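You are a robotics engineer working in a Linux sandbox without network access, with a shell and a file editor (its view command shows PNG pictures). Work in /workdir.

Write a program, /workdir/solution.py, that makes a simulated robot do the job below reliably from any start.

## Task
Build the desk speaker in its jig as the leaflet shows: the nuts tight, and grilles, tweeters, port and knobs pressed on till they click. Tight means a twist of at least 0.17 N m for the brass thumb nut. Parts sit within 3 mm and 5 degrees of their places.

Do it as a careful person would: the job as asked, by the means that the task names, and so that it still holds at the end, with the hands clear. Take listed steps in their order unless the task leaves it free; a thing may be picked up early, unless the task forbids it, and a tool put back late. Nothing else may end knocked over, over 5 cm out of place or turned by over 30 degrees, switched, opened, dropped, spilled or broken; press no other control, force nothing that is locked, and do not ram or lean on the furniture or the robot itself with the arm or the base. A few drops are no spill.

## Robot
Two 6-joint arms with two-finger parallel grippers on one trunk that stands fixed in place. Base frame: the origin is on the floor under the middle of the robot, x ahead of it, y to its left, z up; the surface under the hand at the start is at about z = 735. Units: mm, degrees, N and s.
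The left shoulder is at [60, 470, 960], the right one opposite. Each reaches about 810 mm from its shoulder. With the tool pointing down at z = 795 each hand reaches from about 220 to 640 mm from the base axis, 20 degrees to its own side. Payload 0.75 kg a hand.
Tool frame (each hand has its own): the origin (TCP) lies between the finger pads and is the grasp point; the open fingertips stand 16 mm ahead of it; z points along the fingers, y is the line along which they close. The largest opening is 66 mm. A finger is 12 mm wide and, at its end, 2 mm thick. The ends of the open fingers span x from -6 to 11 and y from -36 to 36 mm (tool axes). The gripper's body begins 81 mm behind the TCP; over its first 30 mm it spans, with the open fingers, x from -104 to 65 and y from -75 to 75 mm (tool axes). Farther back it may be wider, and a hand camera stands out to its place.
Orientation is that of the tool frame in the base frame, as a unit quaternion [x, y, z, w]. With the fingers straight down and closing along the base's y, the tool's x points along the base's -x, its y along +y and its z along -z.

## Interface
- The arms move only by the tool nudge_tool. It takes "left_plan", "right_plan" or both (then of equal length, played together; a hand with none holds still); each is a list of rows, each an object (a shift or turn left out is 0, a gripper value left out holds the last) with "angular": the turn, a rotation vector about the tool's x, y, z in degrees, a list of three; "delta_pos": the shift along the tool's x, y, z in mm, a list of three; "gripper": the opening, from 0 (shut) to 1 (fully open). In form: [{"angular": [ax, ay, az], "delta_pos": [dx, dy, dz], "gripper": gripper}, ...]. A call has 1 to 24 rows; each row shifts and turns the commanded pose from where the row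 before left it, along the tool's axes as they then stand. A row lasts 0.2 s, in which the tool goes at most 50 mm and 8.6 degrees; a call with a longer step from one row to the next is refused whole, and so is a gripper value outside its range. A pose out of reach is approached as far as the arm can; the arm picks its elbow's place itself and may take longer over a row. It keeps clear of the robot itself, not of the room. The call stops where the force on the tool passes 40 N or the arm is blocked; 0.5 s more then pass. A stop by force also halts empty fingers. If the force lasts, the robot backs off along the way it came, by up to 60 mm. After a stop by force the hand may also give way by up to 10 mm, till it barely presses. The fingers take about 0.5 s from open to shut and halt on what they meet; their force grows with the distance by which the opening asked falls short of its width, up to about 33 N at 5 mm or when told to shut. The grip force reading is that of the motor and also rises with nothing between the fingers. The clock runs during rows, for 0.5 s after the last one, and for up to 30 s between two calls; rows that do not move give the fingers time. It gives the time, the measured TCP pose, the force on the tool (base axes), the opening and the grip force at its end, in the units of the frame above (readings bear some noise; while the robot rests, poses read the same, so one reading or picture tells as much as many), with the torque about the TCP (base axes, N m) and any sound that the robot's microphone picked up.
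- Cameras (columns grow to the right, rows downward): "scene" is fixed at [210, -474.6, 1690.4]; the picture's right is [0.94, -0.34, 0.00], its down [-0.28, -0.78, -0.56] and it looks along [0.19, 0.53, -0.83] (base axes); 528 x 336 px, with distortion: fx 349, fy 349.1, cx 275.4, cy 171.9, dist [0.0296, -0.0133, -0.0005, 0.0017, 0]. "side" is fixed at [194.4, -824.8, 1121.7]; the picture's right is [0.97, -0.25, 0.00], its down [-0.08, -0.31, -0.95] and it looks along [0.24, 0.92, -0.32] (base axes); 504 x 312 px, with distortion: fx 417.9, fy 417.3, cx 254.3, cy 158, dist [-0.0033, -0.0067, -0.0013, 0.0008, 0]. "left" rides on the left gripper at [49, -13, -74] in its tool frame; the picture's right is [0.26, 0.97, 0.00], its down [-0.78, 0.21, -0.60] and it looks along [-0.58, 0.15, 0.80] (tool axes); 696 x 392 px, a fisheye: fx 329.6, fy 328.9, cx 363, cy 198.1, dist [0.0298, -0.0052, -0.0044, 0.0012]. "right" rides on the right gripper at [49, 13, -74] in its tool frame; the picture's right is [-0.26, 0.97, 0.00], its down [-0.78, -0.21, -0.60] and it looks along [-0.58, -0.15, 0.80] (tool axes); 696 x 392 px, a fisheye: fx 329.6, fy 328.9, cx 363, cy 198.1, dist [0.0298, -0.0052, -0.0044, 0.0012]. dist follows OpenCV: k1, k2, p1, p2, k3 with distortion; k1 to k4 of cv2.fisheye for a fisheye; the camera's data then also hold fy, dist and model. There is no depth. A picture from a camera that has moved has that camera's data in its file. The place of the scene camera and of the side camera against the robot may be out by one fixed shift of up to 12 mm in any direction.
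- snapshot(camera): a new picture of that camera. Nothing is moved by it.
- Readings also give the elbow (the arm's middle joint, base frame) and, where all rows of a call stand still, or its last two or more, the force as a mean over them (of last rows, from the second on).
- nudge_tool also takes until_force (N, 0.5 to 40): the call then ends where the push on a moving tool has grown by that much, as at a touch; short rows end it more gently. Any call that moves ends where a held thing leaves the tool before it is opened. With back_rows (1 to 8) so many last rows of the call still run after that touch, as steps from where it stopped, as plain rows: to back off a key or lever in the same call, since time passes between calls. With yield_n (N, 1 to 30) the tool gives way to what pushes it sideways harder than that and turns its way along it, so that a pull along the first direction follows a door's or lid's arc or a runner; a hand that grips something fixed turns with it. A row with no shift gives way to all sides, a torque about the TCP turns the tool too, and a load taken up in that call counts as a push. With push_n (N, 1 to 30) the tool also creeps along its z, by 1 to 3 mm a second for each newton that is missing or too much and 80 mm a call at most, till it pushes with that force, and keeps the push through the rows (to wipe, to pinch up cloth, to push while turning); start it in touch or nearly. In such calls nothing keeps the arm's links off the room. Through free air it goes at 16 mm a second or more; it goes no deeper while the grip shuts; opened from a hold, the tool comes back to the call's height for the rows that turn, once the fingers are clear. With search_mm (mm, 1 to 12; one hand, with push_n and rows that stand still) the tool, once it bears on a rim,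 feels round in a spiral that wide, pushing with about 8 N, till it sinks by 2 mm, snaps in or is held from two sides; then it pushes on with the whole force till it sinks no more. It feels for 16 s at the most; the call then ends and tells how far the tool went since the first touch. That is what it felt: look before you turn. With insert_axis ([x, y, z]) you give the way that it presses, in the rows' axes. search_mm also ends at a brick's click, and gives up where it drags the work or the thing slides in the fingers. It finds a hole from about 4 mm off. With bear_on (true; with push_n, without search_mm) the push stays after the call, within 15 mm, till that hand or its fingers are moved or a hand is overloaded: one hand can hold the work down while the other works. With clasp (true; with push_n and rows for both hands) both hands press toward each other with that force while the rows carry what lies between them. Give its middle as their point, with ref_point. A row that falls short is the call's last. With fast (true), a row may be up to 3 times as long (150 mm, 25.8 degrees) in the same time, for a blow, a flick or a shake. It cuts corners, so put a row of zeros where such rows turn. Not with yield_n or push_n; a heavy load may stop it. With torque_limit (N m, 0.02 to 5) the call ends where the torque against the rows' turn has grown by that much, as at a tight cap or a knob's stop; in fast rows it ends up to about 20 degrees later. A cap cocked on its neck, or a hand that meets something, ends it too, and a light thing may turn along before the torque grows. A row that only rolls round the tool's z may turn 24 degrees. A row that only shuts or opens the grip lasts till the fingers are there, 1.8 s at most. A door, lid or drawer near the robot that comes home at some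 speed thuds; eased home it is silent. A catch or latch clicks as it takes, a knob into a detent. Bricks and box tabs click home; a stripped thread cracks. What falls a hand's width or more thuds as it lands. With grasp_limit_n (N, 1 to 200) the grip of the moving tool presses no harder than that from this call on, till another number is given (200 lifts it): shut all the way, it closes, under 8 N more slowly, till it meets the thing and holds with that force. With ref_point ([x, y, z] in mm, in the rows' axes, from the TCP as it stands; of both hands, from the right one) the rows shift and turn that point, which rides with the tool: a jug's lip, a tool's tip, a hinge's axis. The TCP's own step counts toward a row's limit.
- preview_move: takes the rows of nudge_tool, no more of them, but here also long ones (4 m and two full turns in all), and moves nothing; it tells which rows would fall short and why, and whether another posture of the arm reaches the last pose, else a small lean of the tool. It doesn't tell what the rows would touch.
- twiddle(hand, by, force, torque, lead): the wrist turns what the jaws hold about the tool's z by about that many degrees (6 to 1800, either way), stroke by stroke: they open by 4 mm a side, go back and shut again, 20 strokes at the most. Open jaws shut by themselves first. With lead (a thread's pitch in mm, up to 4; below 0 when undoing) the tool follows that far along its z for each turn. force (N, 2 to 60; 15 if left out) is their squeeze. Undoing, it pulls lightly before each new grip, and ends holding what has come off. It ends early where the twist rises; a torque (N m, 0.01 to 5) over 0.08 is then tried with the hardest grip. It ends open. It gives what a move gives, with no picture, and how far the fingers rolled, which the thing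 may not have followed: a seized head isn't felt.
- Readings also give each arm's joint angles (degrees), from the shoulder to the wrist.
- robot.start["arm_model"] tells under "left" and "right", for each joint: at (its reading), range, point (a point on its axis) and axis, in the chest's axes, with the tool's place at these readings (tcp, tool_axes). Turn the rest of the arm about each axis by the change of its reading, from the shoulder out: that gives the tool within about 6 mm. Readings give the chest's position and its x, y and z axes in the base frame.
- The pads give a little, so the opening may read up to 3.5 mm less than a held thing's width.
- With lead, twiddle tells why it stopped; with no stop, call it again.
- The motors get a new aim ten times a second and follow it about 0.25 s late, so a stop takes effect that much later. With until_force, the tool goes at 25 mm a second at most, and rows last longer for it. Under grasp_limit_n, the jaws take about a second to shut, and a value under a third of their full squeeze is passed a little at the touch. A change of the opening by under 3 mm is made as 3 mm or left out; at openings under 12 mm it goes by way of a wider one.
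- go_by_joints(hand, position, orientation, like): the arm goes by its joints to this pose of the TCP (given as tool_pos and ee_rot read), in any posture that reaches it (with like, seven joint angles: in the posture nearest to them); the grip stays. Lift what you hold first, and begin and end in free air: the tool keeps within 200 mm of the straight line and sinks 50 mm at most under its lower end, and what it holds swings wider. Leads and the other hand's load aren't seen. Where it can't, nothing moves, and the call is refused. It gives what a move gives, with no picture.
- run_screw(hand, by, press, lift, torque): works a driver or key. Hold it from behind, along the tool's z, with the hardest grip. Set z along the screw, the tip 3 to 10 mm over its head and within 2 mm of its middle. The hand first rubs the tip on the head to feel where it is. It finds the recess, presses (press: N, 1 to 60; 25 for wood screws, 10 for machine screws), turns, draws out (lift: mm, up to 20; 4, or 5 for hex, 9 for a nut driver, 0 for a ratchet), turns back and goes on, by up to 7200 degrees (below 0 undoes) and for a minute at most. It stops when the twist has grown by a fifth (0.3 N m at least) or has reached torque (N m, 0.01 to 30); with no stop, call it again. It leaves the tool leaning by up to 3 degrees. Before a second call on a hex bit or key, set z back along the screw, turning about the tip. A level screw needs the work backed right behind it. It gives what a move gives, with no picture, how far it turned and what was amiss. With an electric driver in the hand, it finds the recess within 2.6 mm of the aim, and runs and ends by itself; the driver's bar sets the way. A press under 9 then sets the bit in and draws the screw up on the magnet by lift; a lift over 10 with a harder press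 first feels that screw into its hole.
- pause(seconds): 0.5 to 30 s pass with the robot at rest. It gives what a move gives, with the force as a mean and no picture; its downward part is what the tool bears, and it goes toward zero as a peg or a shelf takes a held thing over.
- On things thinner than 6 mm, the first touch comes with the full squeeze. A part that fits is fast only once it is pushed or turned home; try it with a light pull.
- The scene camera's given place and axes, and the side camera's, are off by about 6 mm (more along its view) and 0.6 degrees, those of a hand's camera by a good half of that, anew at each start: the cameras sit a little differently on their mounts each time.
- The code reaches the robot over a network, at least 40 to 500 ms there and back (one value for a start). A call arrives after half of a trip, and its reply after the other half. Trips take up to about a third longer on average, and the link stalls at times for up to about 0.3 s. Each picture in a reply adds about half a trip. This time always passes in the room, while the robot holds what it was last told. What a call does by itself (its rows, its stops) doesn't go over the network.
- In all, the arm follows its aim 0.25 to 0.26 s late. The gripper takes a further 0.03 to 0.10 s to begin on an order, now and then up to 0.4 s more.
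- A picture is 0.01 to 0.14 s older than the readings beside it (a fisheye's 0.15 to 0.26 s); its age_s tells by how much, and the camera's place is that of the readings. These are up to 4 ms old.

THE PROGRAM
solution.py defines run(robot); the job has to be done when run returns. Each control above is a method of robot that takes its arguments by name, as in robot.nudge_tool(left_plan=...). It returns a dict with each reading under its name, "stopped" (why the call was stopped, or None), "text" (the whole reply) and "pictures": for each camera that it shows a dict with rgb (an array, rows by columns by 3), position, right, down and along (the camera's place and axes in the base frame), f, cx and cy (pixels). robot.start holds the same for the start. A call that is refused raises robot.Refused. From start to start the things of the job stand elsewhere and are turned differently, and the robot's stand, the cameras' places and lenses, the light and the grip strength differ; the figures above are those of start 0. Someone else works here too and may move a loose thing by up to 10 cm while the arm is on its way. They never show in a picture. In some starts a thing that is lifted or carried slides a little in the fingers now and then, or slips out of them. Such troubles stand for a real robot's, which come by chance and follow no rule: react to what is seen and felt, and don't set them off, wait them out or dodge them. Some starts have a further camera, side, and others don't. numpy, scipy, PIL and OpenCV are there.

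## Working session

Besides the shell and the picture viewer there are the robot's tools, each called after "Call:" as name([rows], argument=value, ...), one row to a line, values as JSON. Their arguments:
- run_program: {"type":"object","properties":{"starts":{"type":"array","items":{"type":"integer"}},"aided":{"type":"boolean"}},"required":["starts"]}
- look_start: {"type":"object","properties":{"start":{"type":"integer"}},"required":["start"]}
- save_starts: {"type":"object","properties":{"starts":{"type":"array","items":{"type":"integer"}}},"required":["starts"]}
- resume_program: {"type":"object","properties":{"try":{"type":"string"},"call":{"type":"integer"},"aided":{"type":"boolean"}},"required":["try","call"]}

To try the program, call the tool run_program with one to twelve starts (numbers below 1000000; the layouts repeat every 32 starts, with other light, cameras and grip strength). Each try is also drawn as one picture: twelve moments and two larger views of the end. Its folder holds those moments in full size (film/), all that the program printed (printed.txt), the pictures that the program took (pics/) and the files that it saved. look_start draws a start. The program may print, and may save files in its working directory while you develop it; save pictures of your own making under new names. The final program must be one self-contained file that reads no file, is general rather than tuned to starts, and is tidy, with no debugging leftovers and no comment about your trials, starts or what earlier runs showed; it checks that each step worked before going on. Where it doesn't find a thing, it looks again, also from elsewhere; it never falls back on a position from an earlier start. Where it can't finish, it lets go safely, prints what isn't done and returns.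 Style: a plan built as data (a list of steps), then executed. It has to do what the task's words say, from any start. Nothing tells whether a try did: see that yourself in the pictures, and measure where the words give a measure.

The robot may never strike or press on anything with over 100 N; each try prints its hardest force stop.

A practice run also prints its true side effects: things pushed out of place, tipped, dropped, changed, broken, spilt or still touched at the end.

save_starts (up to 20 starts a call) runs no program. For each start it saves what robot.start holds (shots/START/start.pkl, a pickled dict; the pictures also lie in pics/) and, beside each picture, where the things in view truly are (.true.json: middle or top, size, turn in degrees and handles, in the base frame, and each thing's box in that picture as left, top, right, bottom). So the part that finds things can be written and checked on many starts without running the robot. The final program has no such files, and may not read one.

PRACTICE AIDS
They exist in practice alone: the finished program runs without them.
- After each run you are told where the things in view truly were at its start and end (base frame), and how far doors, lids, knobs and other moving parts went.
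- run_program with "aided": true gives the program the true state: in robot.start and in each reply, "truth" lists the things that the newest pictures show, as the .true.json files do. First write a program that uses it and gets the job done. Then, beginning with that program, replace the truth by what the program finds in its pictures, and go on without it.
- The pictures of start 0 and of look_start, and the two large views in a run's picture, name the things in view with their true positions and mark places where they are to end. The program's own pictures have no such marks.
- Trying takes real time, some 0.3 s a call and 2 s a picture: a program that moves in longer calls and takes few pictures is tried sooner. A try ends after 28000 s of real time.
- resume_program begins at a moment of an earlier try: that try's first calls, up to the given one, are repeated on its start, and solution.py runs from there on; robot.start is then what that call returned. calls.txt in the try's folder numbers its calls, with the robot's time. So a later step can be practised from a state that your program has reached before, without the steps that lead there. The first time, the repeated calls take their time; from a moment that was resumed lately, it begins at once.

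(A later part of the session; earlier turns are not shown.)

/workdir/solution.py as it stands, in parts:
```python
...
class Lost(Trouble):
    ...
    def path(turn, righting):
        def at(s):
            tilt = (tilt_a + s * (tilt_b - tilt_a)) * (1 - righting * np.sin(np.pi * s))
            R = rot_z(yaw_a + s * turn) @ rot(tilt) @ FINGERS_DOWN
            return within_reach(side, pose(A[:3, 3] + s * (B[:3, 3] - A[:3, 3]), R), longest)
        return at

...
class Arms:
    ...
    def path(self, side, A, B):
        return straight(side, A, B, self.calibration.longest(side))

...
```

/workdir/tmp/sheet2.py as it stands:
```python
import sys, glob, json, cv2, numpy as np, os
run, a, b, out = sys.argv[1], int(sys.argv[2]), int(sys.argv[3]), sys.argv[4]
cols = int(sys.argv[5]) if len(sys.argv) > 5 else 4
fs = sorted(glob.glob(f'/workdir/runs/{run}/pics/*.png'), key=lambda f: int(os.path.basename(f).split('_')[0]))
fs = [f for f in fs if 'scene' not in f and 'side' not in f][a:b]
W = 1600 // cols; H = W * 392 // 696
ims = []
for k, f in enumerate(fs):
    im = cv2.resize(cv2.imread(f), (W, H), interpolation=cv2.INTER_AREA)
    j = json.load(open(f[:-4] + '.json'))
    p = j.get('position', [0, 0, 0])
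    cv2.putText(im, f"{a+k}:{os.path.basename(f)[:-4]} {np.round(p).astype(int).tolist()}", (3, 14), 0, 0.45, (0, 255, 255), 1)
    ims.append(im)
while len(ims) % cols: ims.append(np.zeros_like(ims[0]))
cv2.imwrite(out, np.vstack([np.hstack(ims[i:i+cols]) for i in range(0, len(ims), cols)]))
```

View /workdir/tmp/s1002.png

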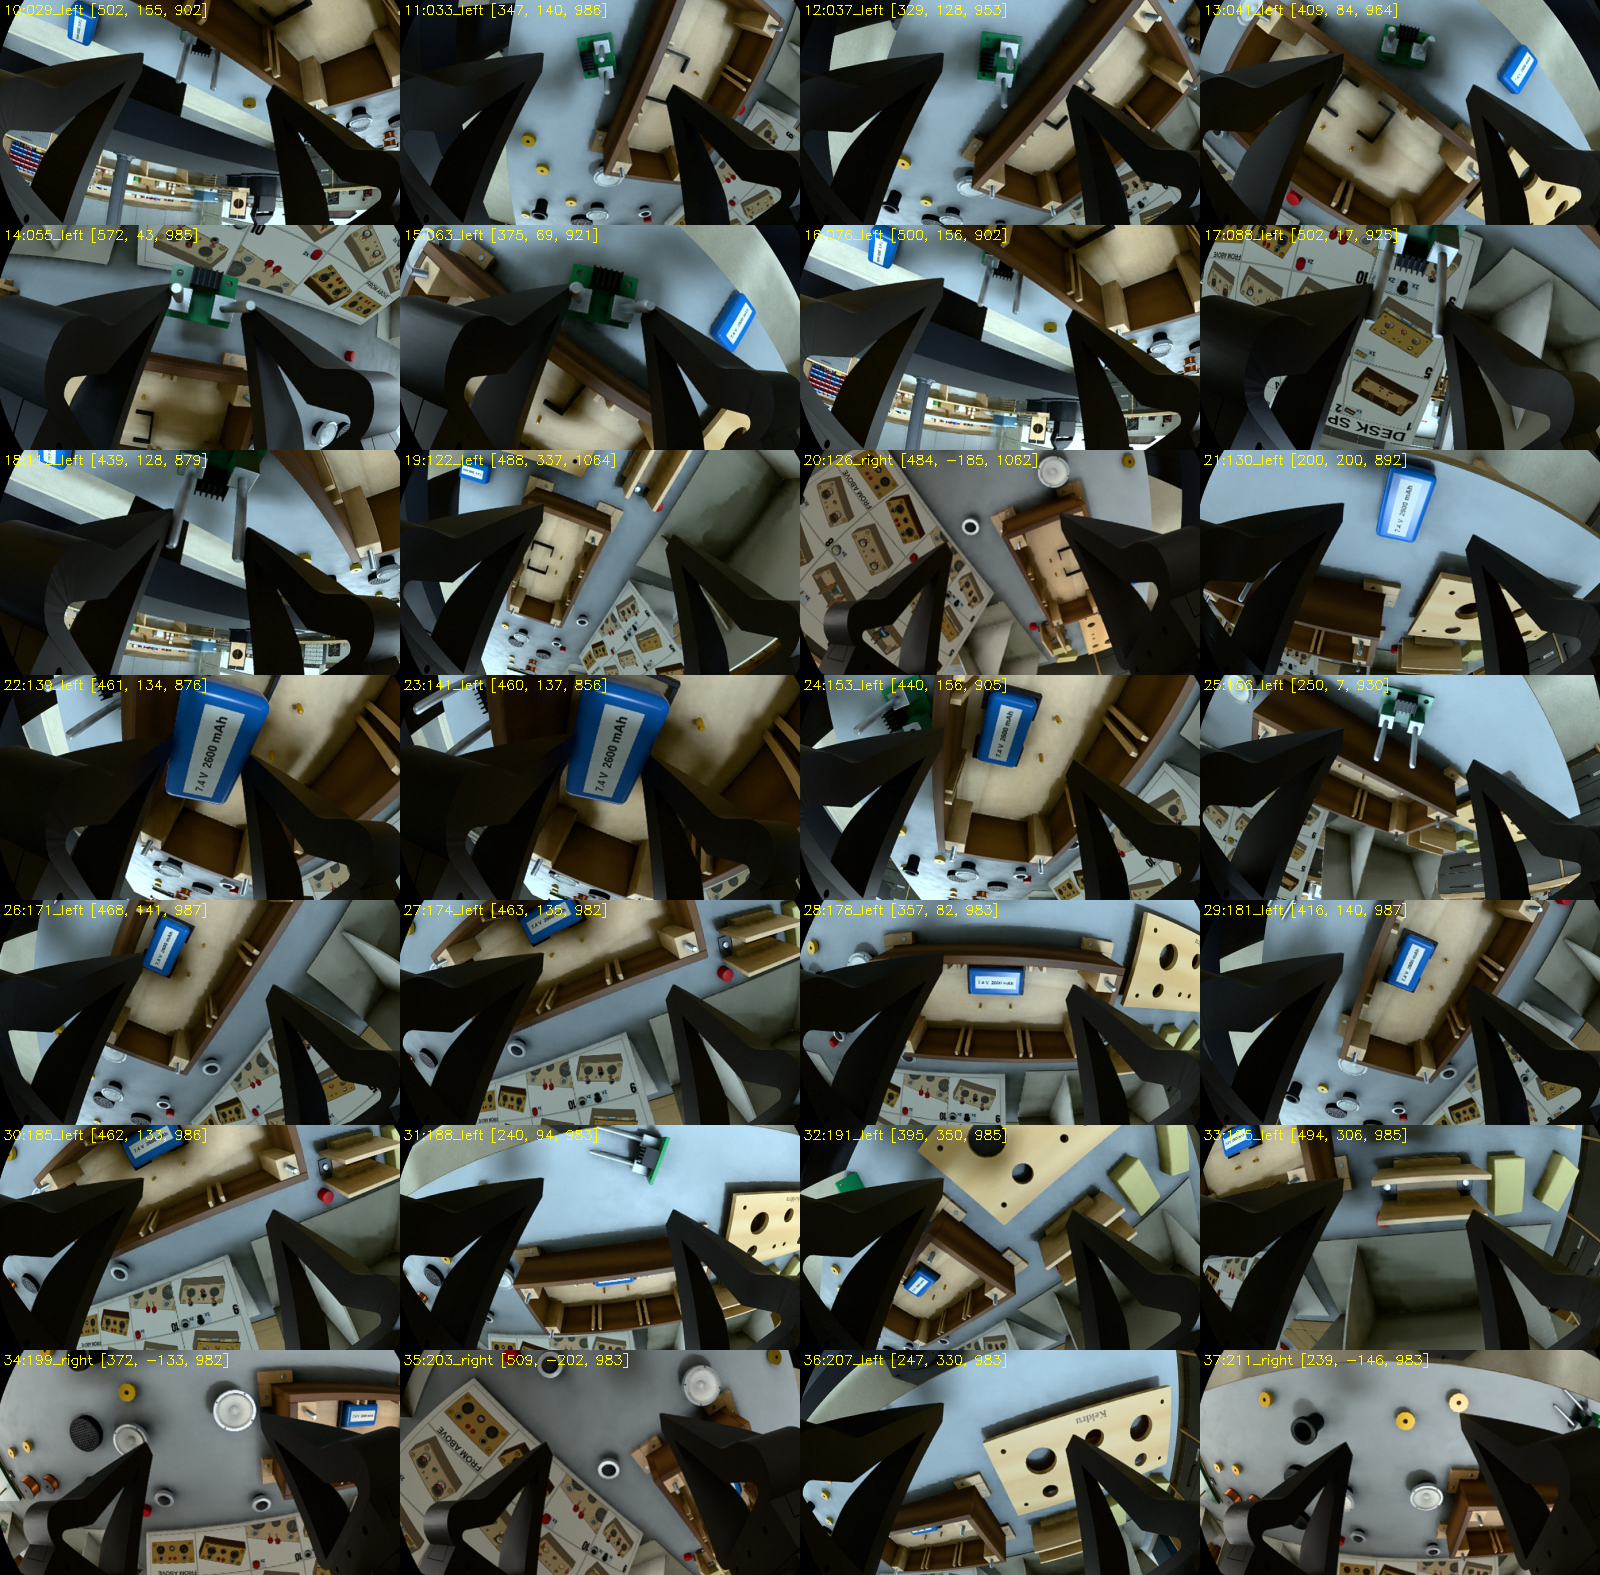

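View /workdir/tmp/s1007.png

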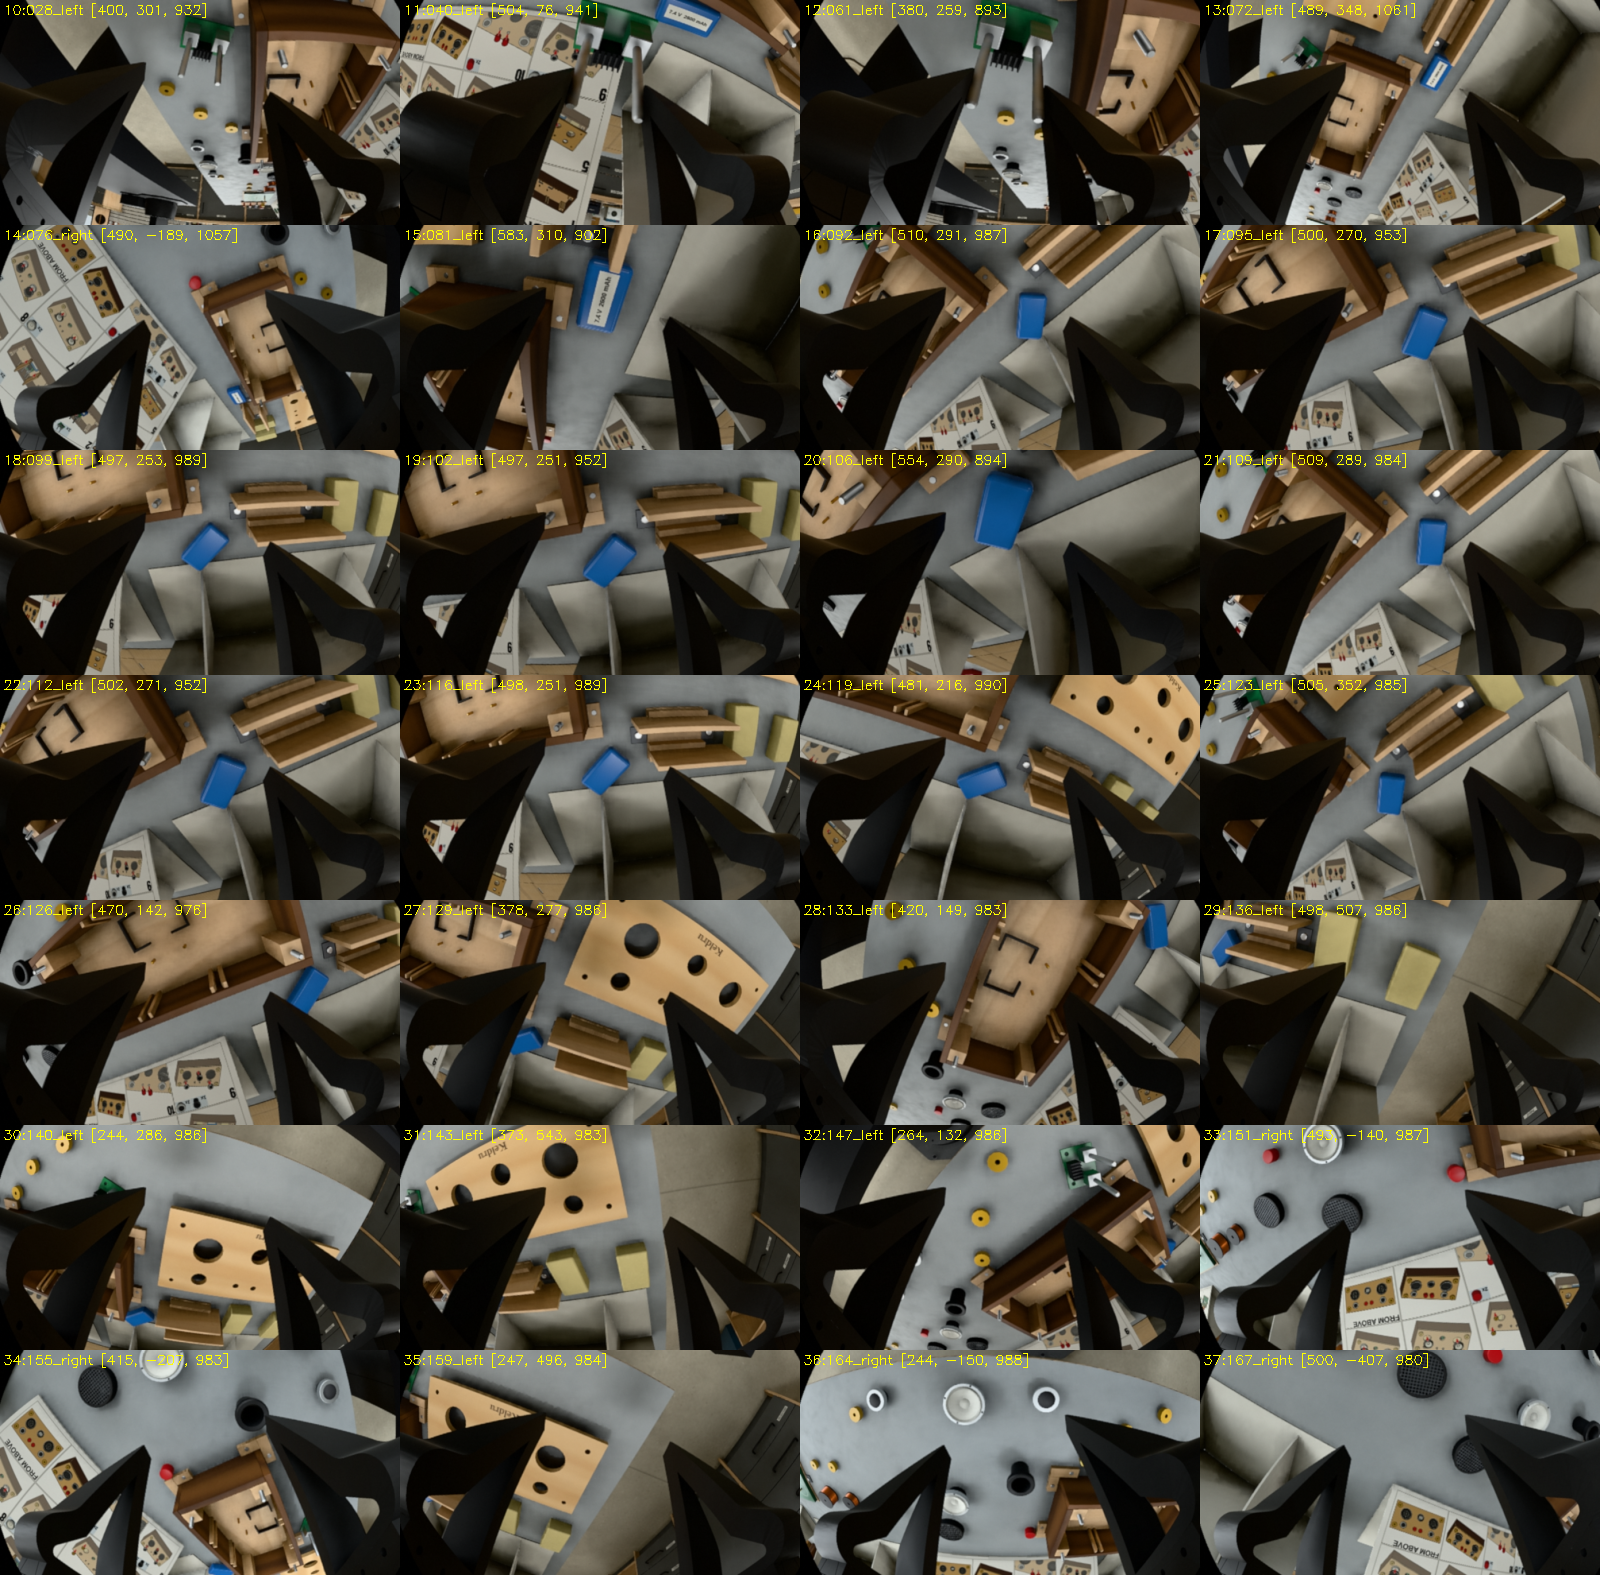

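```bash
cd /workdir/runs; for s in 1000 1001 1002 1003 1004 1005 1006 1007 1008 1009 1010 1011; do echo $s $(stat -c %y 025_start$s/solution.py 025_start$s/pics/004_left.png 025_start$s/film.png | cut -c12-19); done; sed -n 125,142p 025_start1002/calls.txt; echo; sed -n 66,82p 025_start1007/calls.txt; cd ../tmp; python3 - <<'E'
import glob, json, os, numpy as np
fs = sorted(glob.glob('/workdir/runs/025_start1004/pics/*.png'), key=lambda f: int(os.path.basename(f).split('_')[0]))
fs = [f for f in fs if 'scene' not in f and 'side' not in f]
print(len(fs))
print(' '.join(f"{k}:{os.path.basename(f).split('_')[0]}" for k, f in enumerate(fs) if k % 10 == 0))
E
awk '$2>800 && NR%25==0' ../runs/025_start1004/calls.txt | head -12; python3 sheet2.py 025_start1004 62 94 s1004.png
```

```text
1000 03:57:49 00:00:00 00:00:00
1001 03:58:28 00:00:00 00:00:00
1002 03:57:52 00:00:00 00:00:00
1003 03:57:09 00:00:00
1004 03:58:39 00:00:00 00:00:00
1005 03:58:39 00:00:00 00:00:00
1006 03:57:08 00:00:00
1007 03:57:06 00:00:00 00:00:00
1008 03:58:35 00:00:00
1009 03:57:51 00:00:00
1010 03:57:08 00:00:00 00:00:00
1011 03:57:46 00:00:00 00:00:00
125 280.1 s snapshot
126 281.5 s go_by_joints
127 286.7 s nudge_tool
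128 286.8 s snapshot
129 289.9 s nudge_tool
130 291.9 s nudge_tool
131 293.9 s nudge_tool
132 295.9 s nudge_tool
133 297.9 s nudge_tool
134 299.4 s nudge_tool
135 300.8 s nudge_tool
136 303.2 s nudge_tool
137 305.5 s nudge_tool
138 306.7 s nudge_tool
139 307.6 s go_by_joints
140 311.8 s nudge_tool
141 311.9 s snapshot
142 318.2 s nudge_tool

66 170.5 s nudge_tool
67 172.1 s nudge_tool
68 174.7 s nudge_tool
69 176.1 s nudge_tool
70 177.1 s go_by_joints
71 179.9 s nudge_tool
72 180.2 s snapshot
73 182.2 s nudge_tool
74 184.7 s nudge_tool
75 185.0 s snapshot
76 186.7 s nudge_tool
77 189.3 s nudge_tool
78 189.6 s snapshot
79 191.5 s nudge_tool
80 193.6 s nudge_tool
81 193.8 s snapshot
82 195.6 s go_by_joints
338
0:000 10:027 20:104 30:169 40:242 50:315 60:393 70:462 80:521 90:553 100:589 110:620 120:655 130:687 140:721 150:755 160:786 170:822 180:853 190:888 200:919 210:952 220:986 230:1017 240:1053 250:1083 260:1118 270:1150 280:1181 290:1216 300:1246 310:1281 320:1313 330:1345
425 863.3 s nudge_tool
450 912.6 s nudge_tool
475 970.0 s nudge_tool
500 1043.3 s nudge_tool
525 1109.2 s nudge_tool
550 1166.6 s nudge_tool
575 1238.1 s nudge_tool
600 1302.3 s snapshot
625 1361.2 s snapshot
650 1433.4 s nudge_tool
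675 1501.1 s nudge_tool
700 1562.8 s nudge_toolstat: cannot statx '025_start1003/pics/004_left.png': No such file or directory
stat: cannot statx '025_start1006/pics/004_left.png': No such file or directory
stat: cannot statx '025_start1008/pics/004_left.png': No such file or directory
stat: cannot statx '025_start1009/pics/004_left.png': No such file or directory
```

View /workdir/tmp/s1004.png

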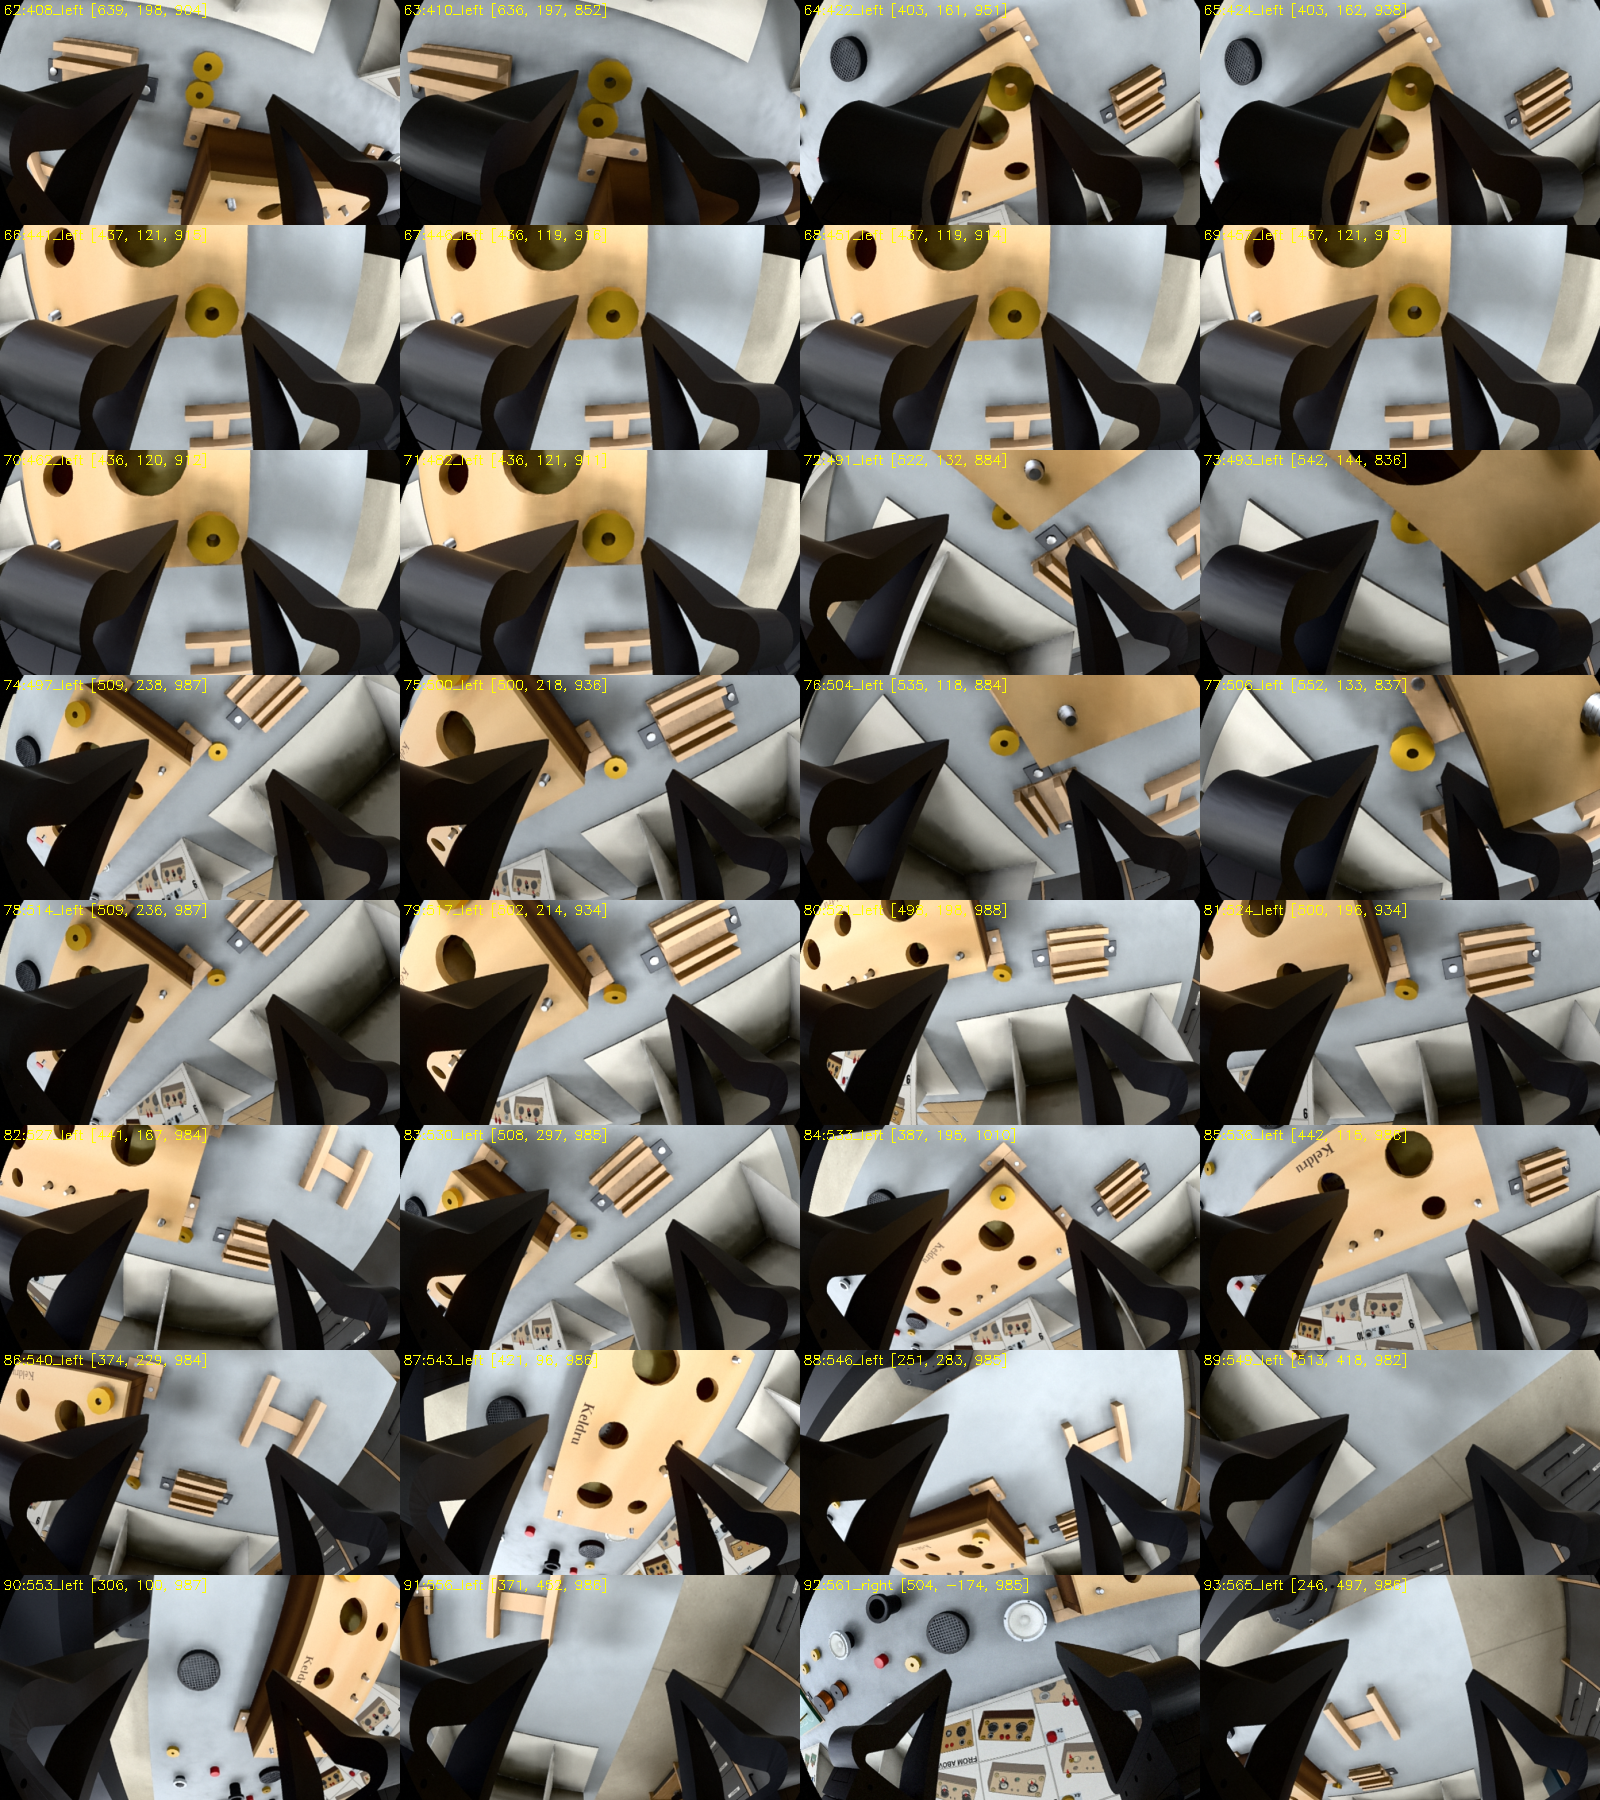

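```bash
cd /workdir/src; cat b_shape.py i_sweep.py
```

```text
# ---------------------------------------------------------------------------------------------
# Shapes: coloured boxes and upright cylinders
# ---------------------------------------------------------------------------------------------

SIDE_SHADE = 0.55


def box(x, y, z, colour, edges=True):
    return "box", np.array([sorted(x), sorted(y), sorted(z)], float).T.ravel(), colour, edges


def cylinder(x, y, z, diameter, colour, edges=True):
    return "cylinder", np.array([x, y, z[0], diameter / 2, 0, z[1]], float), colour, edges


def spot(x, y, z, diameter, colour):
    """A hole or a round patch in a top face."""
    return cylinder(x, y, (z, z + 0.02), diameter, colour)


def span(middle, size):
    return middle - size / 2, middle + size / 2


class Shape:
    """A rigid thing made of solids, with points spread along its edges.

    plain: it looks so like its surroundings that the light decides which side of an edge is the brighter."""

    ROUNDING = 0.0

    def __init__(self, solids, spacing=3.0, plain=False):
        solids = sorted(solids, key=lambda solid: solid[0])
        self.solids = solids
        self.boxes = np.array([s[1] for s in solids if s[0] == "box"]).reshape(-1, 6)
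        self.cylinders = np.array([s[1] for s in solids if s[0] == "cylinder"]).reshape(-1, 6)
        self.colours = np.array([s[2] for s in solids], float)
        self.spacing, self.plain = spacing, plain
        rows = [np.c_[points, tangents, np.full(len(points), i)]
                for i, (kind, size, _, edges) in enumerate(solids) if edges
                for points, tangents in (self._box_edges if kind == "box" else self._rims)(size)]
        self.rigid_edges = np.vstack(rows + [np.zeros((0, 7))])
        ends = np.vstack([self.boxes[:, :3], self.boxes[:, 3:]] + [
            [[x - r, y - r, z0], [x + r, y + r, z1]] for x, y, z0, r, _, z1 in self.cylinders])
        self.low, self.high = ends.min(0), ends.max(0)

    def _spread(self, start, end):
        count = max(1, int(np.linalg.norm(end - start) / self.spacing))
        along = (np.arange(count) + 0.5)[:, None] / count
        return start + along * (end - start), np.tile(unit(end - start), (count, 1))

    def _box_edges(self, size):
        for axis in range(3):
            for a in (0, 3):
                for b in (0, 3):
                    i, j = (axis + 1) % 3, (axis + 2) % 3
                    start = size[:3].copy()
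                    start[i], start[j] = size[i + a], size[j + b]
                    end = start.copy()
                    end[axis] = size[axis + 3]
                    if end[axis] - start[axis] > 1.0:
                        yield self._spread(start, end)

    def _rims(self, size):
        x, y, z0, radius, _, z1 = size
        angle = np.linspace(0, 2 * np.pi, max(10, int(2 * np.pi * radius / self.spacing)), False)
        c, s = np.cos(angle), np.sin(angle)
        for z in (z1, z0) if z1 - z0 > 0.5 else (z1,):
            yield np.c_[x + radius * c, y + radius * s, z + 0 * c], np.c_[-s, c, 0 * c]

    def edges(self, eye):
        """Rows of point, tangent and solid, with the cylinders' outlines as seen from the eye."""
        rows = [self.rigid_edges]
        for i, (x, y, z0, radius, _, z1) in enumerate(self.cylinders, len(self.boxes)):
            away = np.hypot(eye[0] - x, eye[1] - y)
            if self.solids[i][3] and z1 - z0 > 2 and away > radius * 1.2:
                for side in (-1, 1):
                    a = np.arctan2(eye[1] - y, eye[0] - x) + side * np.arccos(radius / away)
                    foot = np.array([x + radius * np.cos(a), y + radius * np.sin(a), z0])
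                    points, tangents = self._spread(foot, foot + (z1 - z0) * UP)
                    rows.append(np.c_[points, tangents, np.full(len(points), i)])
        return np.vstack(rows)

    def cast(self, eye, rays):
        """How far each ray goes till it meets the shape, and the colour there."""
        reach = np.full(len(rays), np.inf)
        colour = np.zeros((len(rays), 3))
        inverse = 1 / np.where(np.abs(rays) < 1e-9, 1e-9, rays)
        a, b = (self.low - eye) * inverse, (self.high - eye) * inverse
        near = np.flatnonzero(np.minimum(a, b).max(1) <= np.maximum(a, b).min(1))
        if not len(near):
            return reach, colour
        rays, inverse = rays[near], inverse[near]

        def slab(table, axis):
            a = np.outer(inverse[:, axis], table[:, axis] - eye[axis])
            b = np.outer(inverse[:, axis], table[:, axis + 3] - eye[axis])
            return np.minimum(a, b), np.maximum(a, b)

        (x0, x1), (y0, y1) = slab(self.boxes, 0), slab(self.boxes, 1)
        offset = self.cylinders[:, :2] - eye[:2]
        flat = np.maximum((rays[:, :2] ** 2).sum(1), 1e-12)[:, None]
        middle = rays[:, :2] @ offset.T / flat
        half = middle ** 2 - ((offset ** 2).sum(1) - self.cylinders[:, 3] ** 2) / flat
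        half = np.where(half > 0, np.sqrt(np.abs(half)), -1.0)
        side_in = np.hstack([np.maximum(x0, y0), middle - half])
        side_out = np.hstack([np.minimum(x1, y1), middle + half])
        top_in, top_out = slab(np.vstack([self.boxes, self.cylinders]), 2)
        enter = np.maximum(side_in, top_in)
        enter[(enter > np.minimum(side_out, top_out)) | (enter < 0)] = np.inf
        first = np.arange(len(rays)), enter.argmin(1)
        reach[near] = enter[first]
        shade = np.where(top_in[first] > side_in[first], 1.0, SIDE_SHADE)
        colour[near] = self.colours[first[1]] * shade[:, None]
        return reach, colour

    def seen(self, view, T, others=(), most=500):
        """The edge points in sight, with the colour step that is expected across each: zero for any."""
        rows = self.edges(apply(inv(T), view.eye))
        rows = rows[view.shows(view.project(apply(T, rows[:, :3])))]
        if len(rows) > 4 * most:
            rows = rows[np.linspace(0, len(rows) - 1, 4 * most).astype(int)]
        points = apply(T, rows[:, :3])
        pixels, normals = view.normals(points, rows[:, 3:6] @ T[:3, :3].T)
        probes = (1.3 + 1.6 * self.ROUNDING) * normals
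        rays = view.rays(np.vstack([pixels, pixels - probes, pixels + probes]))
        reach, colour, _ = cast_scene([(self, T), *others], view.eye, rays)
        reach, colour = reach.reshape(3, -1), colour.reshape(3, -1, 3)
        step = colour[2] - colour[1]
        contrast = np.linalg.norm(step, axis=1) / (np.linalg.norm(colour[1] + colour[2], axis=1) + 1)
        in_front = reach[0] > np.linalg.norm(points - view.eye, axis=1) - 0.3 - self.ROUNDING
        seen = in_front & (self.plain | (contrast > 0.06))
        step[self.plain & (contrast < 0.36)] = 0
        return rows[seen], unit(step[seen])


class Cushion(Shape):
    """A box with rounded edges."""

    ROUNDING = 2.5

    def __init__(self, length, width, height, colour):
        super().__init__([box(span(0, length), span(0, width), (0, height), colour)])
        inner = np.array([self.low + self.ROUNDING, self.high - self.ROUNDING])
        self.core = Shape([box(*inner.T, colour)], 2.0).rigid_edges

    def edges(self, eye):
        """The outline lies where the sight grazes the rounding, a crease half way round it."""
        points, tangents = self.core[:, :3], self.core[:, 3:6]
        corner = np.sign(points - (self.low + self.high) / 2) * (1 - np.abs(tangents))
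        faces_in_sight = ((eye - points) * corner > self.ROUNDING).sum(1)
        outward = unit(np.cross(eye - points, tangents))
        outward *= np.sign((outward * corner).sum(1))[:, None]
        outward[faces_in_sight == 2] = unit(corner[faces_in_sight == 2])
        return np.c_[points + self.ROUNDING * outward, self.core[:, 3:]][faces_in_sight > 0]


class Toppled(Shape):
    """A round shape that has tipped over about its y axis, so that the light falls on its dark sides."""

    LIT_BLACK = (90, 90, 90)

    def __init__(self, shape, tilt):
        self.standing = Shape([(kind, size, self.LIT_BLACK if 30 < max(colour) < 60 else colour, edges or size[2] == 0)
                               for kind, size, colour, edges in shape.solids], shape.spacing)
        self.P = self.resting(tilt)
        edges = self._placed(self.standing.rigid_edges)
        super().__init__([box(*np.array([edges.min(0), edges.max(0)]).T[:3], (0, 0, 0))], plain=True)
        self.rigid_edges = edges

    def resting(self, tilt):
        """The standing shape's pose when it touches the ground at a tilt, with its middle over the origin."""
        T = pose(R=rot_y(tilt)) @ pose(-self.standing.high[2] / 2 * UP)
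        corners = [(radius, 0, z) for _, _, z0, radius, _, z1 in self.standing.cylinders for z in (z0, z1)]
        return lifted(T, -apply(T, corners)[:, 2].min())

    def _placed(self, rows):
        return np.c_[apply(self.P, rows[:, :3]), rows[:, 3:6] @ self.P[:3, :3].T, rows[:, 6]]

    def edges(self, eye):
        return self._placed(self.standing.edges(apply(inv(self.P), eye)))

    def cast(self, eye, rays):
        return self.standing.cast(apply(inv(self.P), eye), rays @ self.P[:3, :3])


def cast_scene(things, eye, rays):
    """Casts rays against (shape, pose) pairs and the table: their reach, colour and thing."""
    reach = np.where(rays[:, 2] < 0, (TABLE - 0.5 - eye[2]) / np.minimum(rays[:, 2], -1e-9), 1e5)
    colour = np.tile(np.array(GREY, float), (len(rays), 1))
    which = np.full(len(rays), -1)
    for i, (shape, T) in enumerate(things):
        far, seen = shape.cast(apply(inv(T), eye), rays @ T[:3, :3])
        nearer = far < reach + (30 if i == 0 else 0) * (which < 0)
        reach[nearer], colour[nearer], which[nearer] = far[nearer], seen[nearer], i
    return reach, colour, which



# ---------------------------------------------------------------------------------------------
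# Getting at awkward parts. The fingers can't get down behind the cabinet, but the amplifier's board can
# ---------------------------------------------------------------------------------------------

LANE = (92.0, 154.0)  # between the jig and the stands, in the cabinet's axes
LANE_END = 195.0
SWEEP_GAP, SWEEP_HEIGHT = 10.0, 4.5
SWEEP_LEAN, LEAN_RUN = 8.0, 80.0
HARD_TO_TAKE = 8.0
RAIL, BAFFLE_SHIFT, BAFFLE_TIP = 46.0, 65.0, 7.6


def footprint(kind, T):
    """The middle of a part and its half sizes along the level axes."""
    half = np.full(2, kind.radius) if kind.round else np.abs(T[:2, :2]) @ kind.size / 2
    return T[:2, 3], half


class Sweep(Step):
    """A push along the lane, one way or the other, with one of the amplifier's edges leading.

    It begins leaning toward the shoulder at the lane's end, which lends that arm some reach.
    loads: the parts that it takes along, each with the pose that it should end at."""

    def __init__(self, bench, target, way, yaw):
        places = {part: footprint(part.kind, inv(bench.cabinet) @ part.T) for part in bench.parts}
        (x, y), (_, reach) = places[target]
        _, (breadth, depth) = footprint(AMPLIFIER, upright(0, 0, 0, yaw))
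        x, front = np.clip(x, LANE[0] + breadth, LANE[1] - breadth), way * y - reach - SWEEP_GAP
        seat = upright(x, way * (front - depth), TABLE - CABINET_FOOT, yaw)
        out = unit(apply(inv(bench.cabinet @ seat), SHOULDER[SIDES[way < 0]]) * (-1, -1, 0))
        self.lean = Slant(-np.sign(out) * AMPLIFIER.shape.high, SWEEP_LEAN * np.cross(out, UP), (0, 0, 0))
        super().__init__(AMPLIFIER, seat, finish="sweep", release=self.lean, hover=(0, 0, RIM + 6))
        self.way, self.length = way, 0.0
        leads = self.line_up({part: (middle * (1, way) - (x, front), half) for part, (middle, half) in places.items()
                              if part.kind.foot == TABLE and part.kind is not AMPLIFIER}, breadth)
        relief = bench.relief(*leads)
        outline = np.array([(a, b, SWEEP_HEIGHT) for a in np.linspace(-1, 1, 25) * breadth
                            for b in np.linspace(-1, 1, 25) * depth])
        for length in np.arange(0, LANE_END - front - reach, 3.0):
            moving = [(*places[part], lead) for part, (lead, ahead) in leads.items() if length + lead > ahead]
            noses = [(middle[0] + s * half[0], way * (front + length + lead + half[1] + 5), 8)
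                     for middle, half, lead in moving for s in np.linspace(-0.7, 0.7, 15)]
            points = np.vstack([outline + (x, way * (front - depth + length), 0), *noses])
            if relief.depths(apply(bench.cabinet, points))[0] > 0:
                break
            self.length = length
        self.loads = {part: shifted(part.T, (self.length + lead - ahead) * way * bench.cabinet[:3, 1])
                      for part, (lead, ahead) in leads.items() if self.length + lead > ahead}

    @staticmethod
    def line_up(places, breadth):
        """For each part that lies in the way, how far it will run ahead of the edge, and how far ahead it lies now."""
        leads = {}
        for part, ((x, ahead), (_, reach)) in sorted(places.items(), key=lambda item: item[1][0][1]):
            if abs(x) < breadth - 5 and reach < ahead:
                behind = [lead + np.sqrt(max(0, (reach + places[other][1][1]) ** 2 - (x - places[other][0][0]) ** 2))
                          for other, (lead, _) in leads.items()]
                leads[part] = max([reach] + behind), ahead
        return leads

    def along(self, run, height):
        return shifted(self.seat @ self.lean.pose(max(0, 1 - run / LEAN_RUN)), np.array([0, self.way * run, height]))


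def best_sweep(bench, plan):
    """The sweep that does most for the parts that will be hard to take, or None."""
    @cache
    def planner(part):
        return Planner(bench.foreseen(part, plan), part)

    @cache
    def gain(part, x, y):
        return planner(part).hardship(part.T) - planner(part).hardship(pose((x, y, TABLE), part.T[:3, :3]))

    local = {part: apply(inv(bench.cabinet), part.T[:3, 3]) for part in bench.parts if part.kind is not AMPLIFIER}
    stranded = [part for part, (x, y, _) in local.items() if LANE[0] < x and abs(y) < LANE_END
                and planner(part).hardship(part.T) > HARD_TO_TAKE]
    options = []
    for part, way, yaw, amplifier in product(stranded, SIGNS, range(0, 360, 90), bench.loose(AMPLIFIER)):
        sweep = Sweep(bench, part, way, yaw)
        worth = sum(gain(load, *T[:2, 3].round()) - 3 for load, T in sweep.loads.items())
        if worth > 0:
            options.append((Planner(bench, amplifier).first_leg(sweep).cost - worth, sweep))
    cost, sweep = min(options, key=lambda option: option[0], default=(np.inf, None))
    return sweep if cost < np.inf else None


def uncovering(bench):
    """Where the battery lies under the baffle, the step that shifts that on its rest till its far end is down."""
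    rest = next((T for shape, T in bench.fixtures if shape is REST), None)
    if rest is None:
        return None
    away = unit((rest - bench.cabinet)[:3, 3] * (0, 1, 0))
    T = turned(shifted(rest, BAFFLE_SHIFT * away), rot(BAFFLE_TIP * np.cross(UP, away)), rest[:3, 3] + RAIL * away)
    for battery in bench.loose(BATTERY):
        after = bench.foreseen(battery, ())
        after.loose(BAFFLE)[0].T = T
        if Planner(bench, battery).hardship(battery.T) - Planner(after, battery).hardship(battery.T) < HARD_TO_TAKE:
            return None
    return Step(BAFFLE, inv(bench.cabinet) @ T, hover=(0, 0, 14))
```

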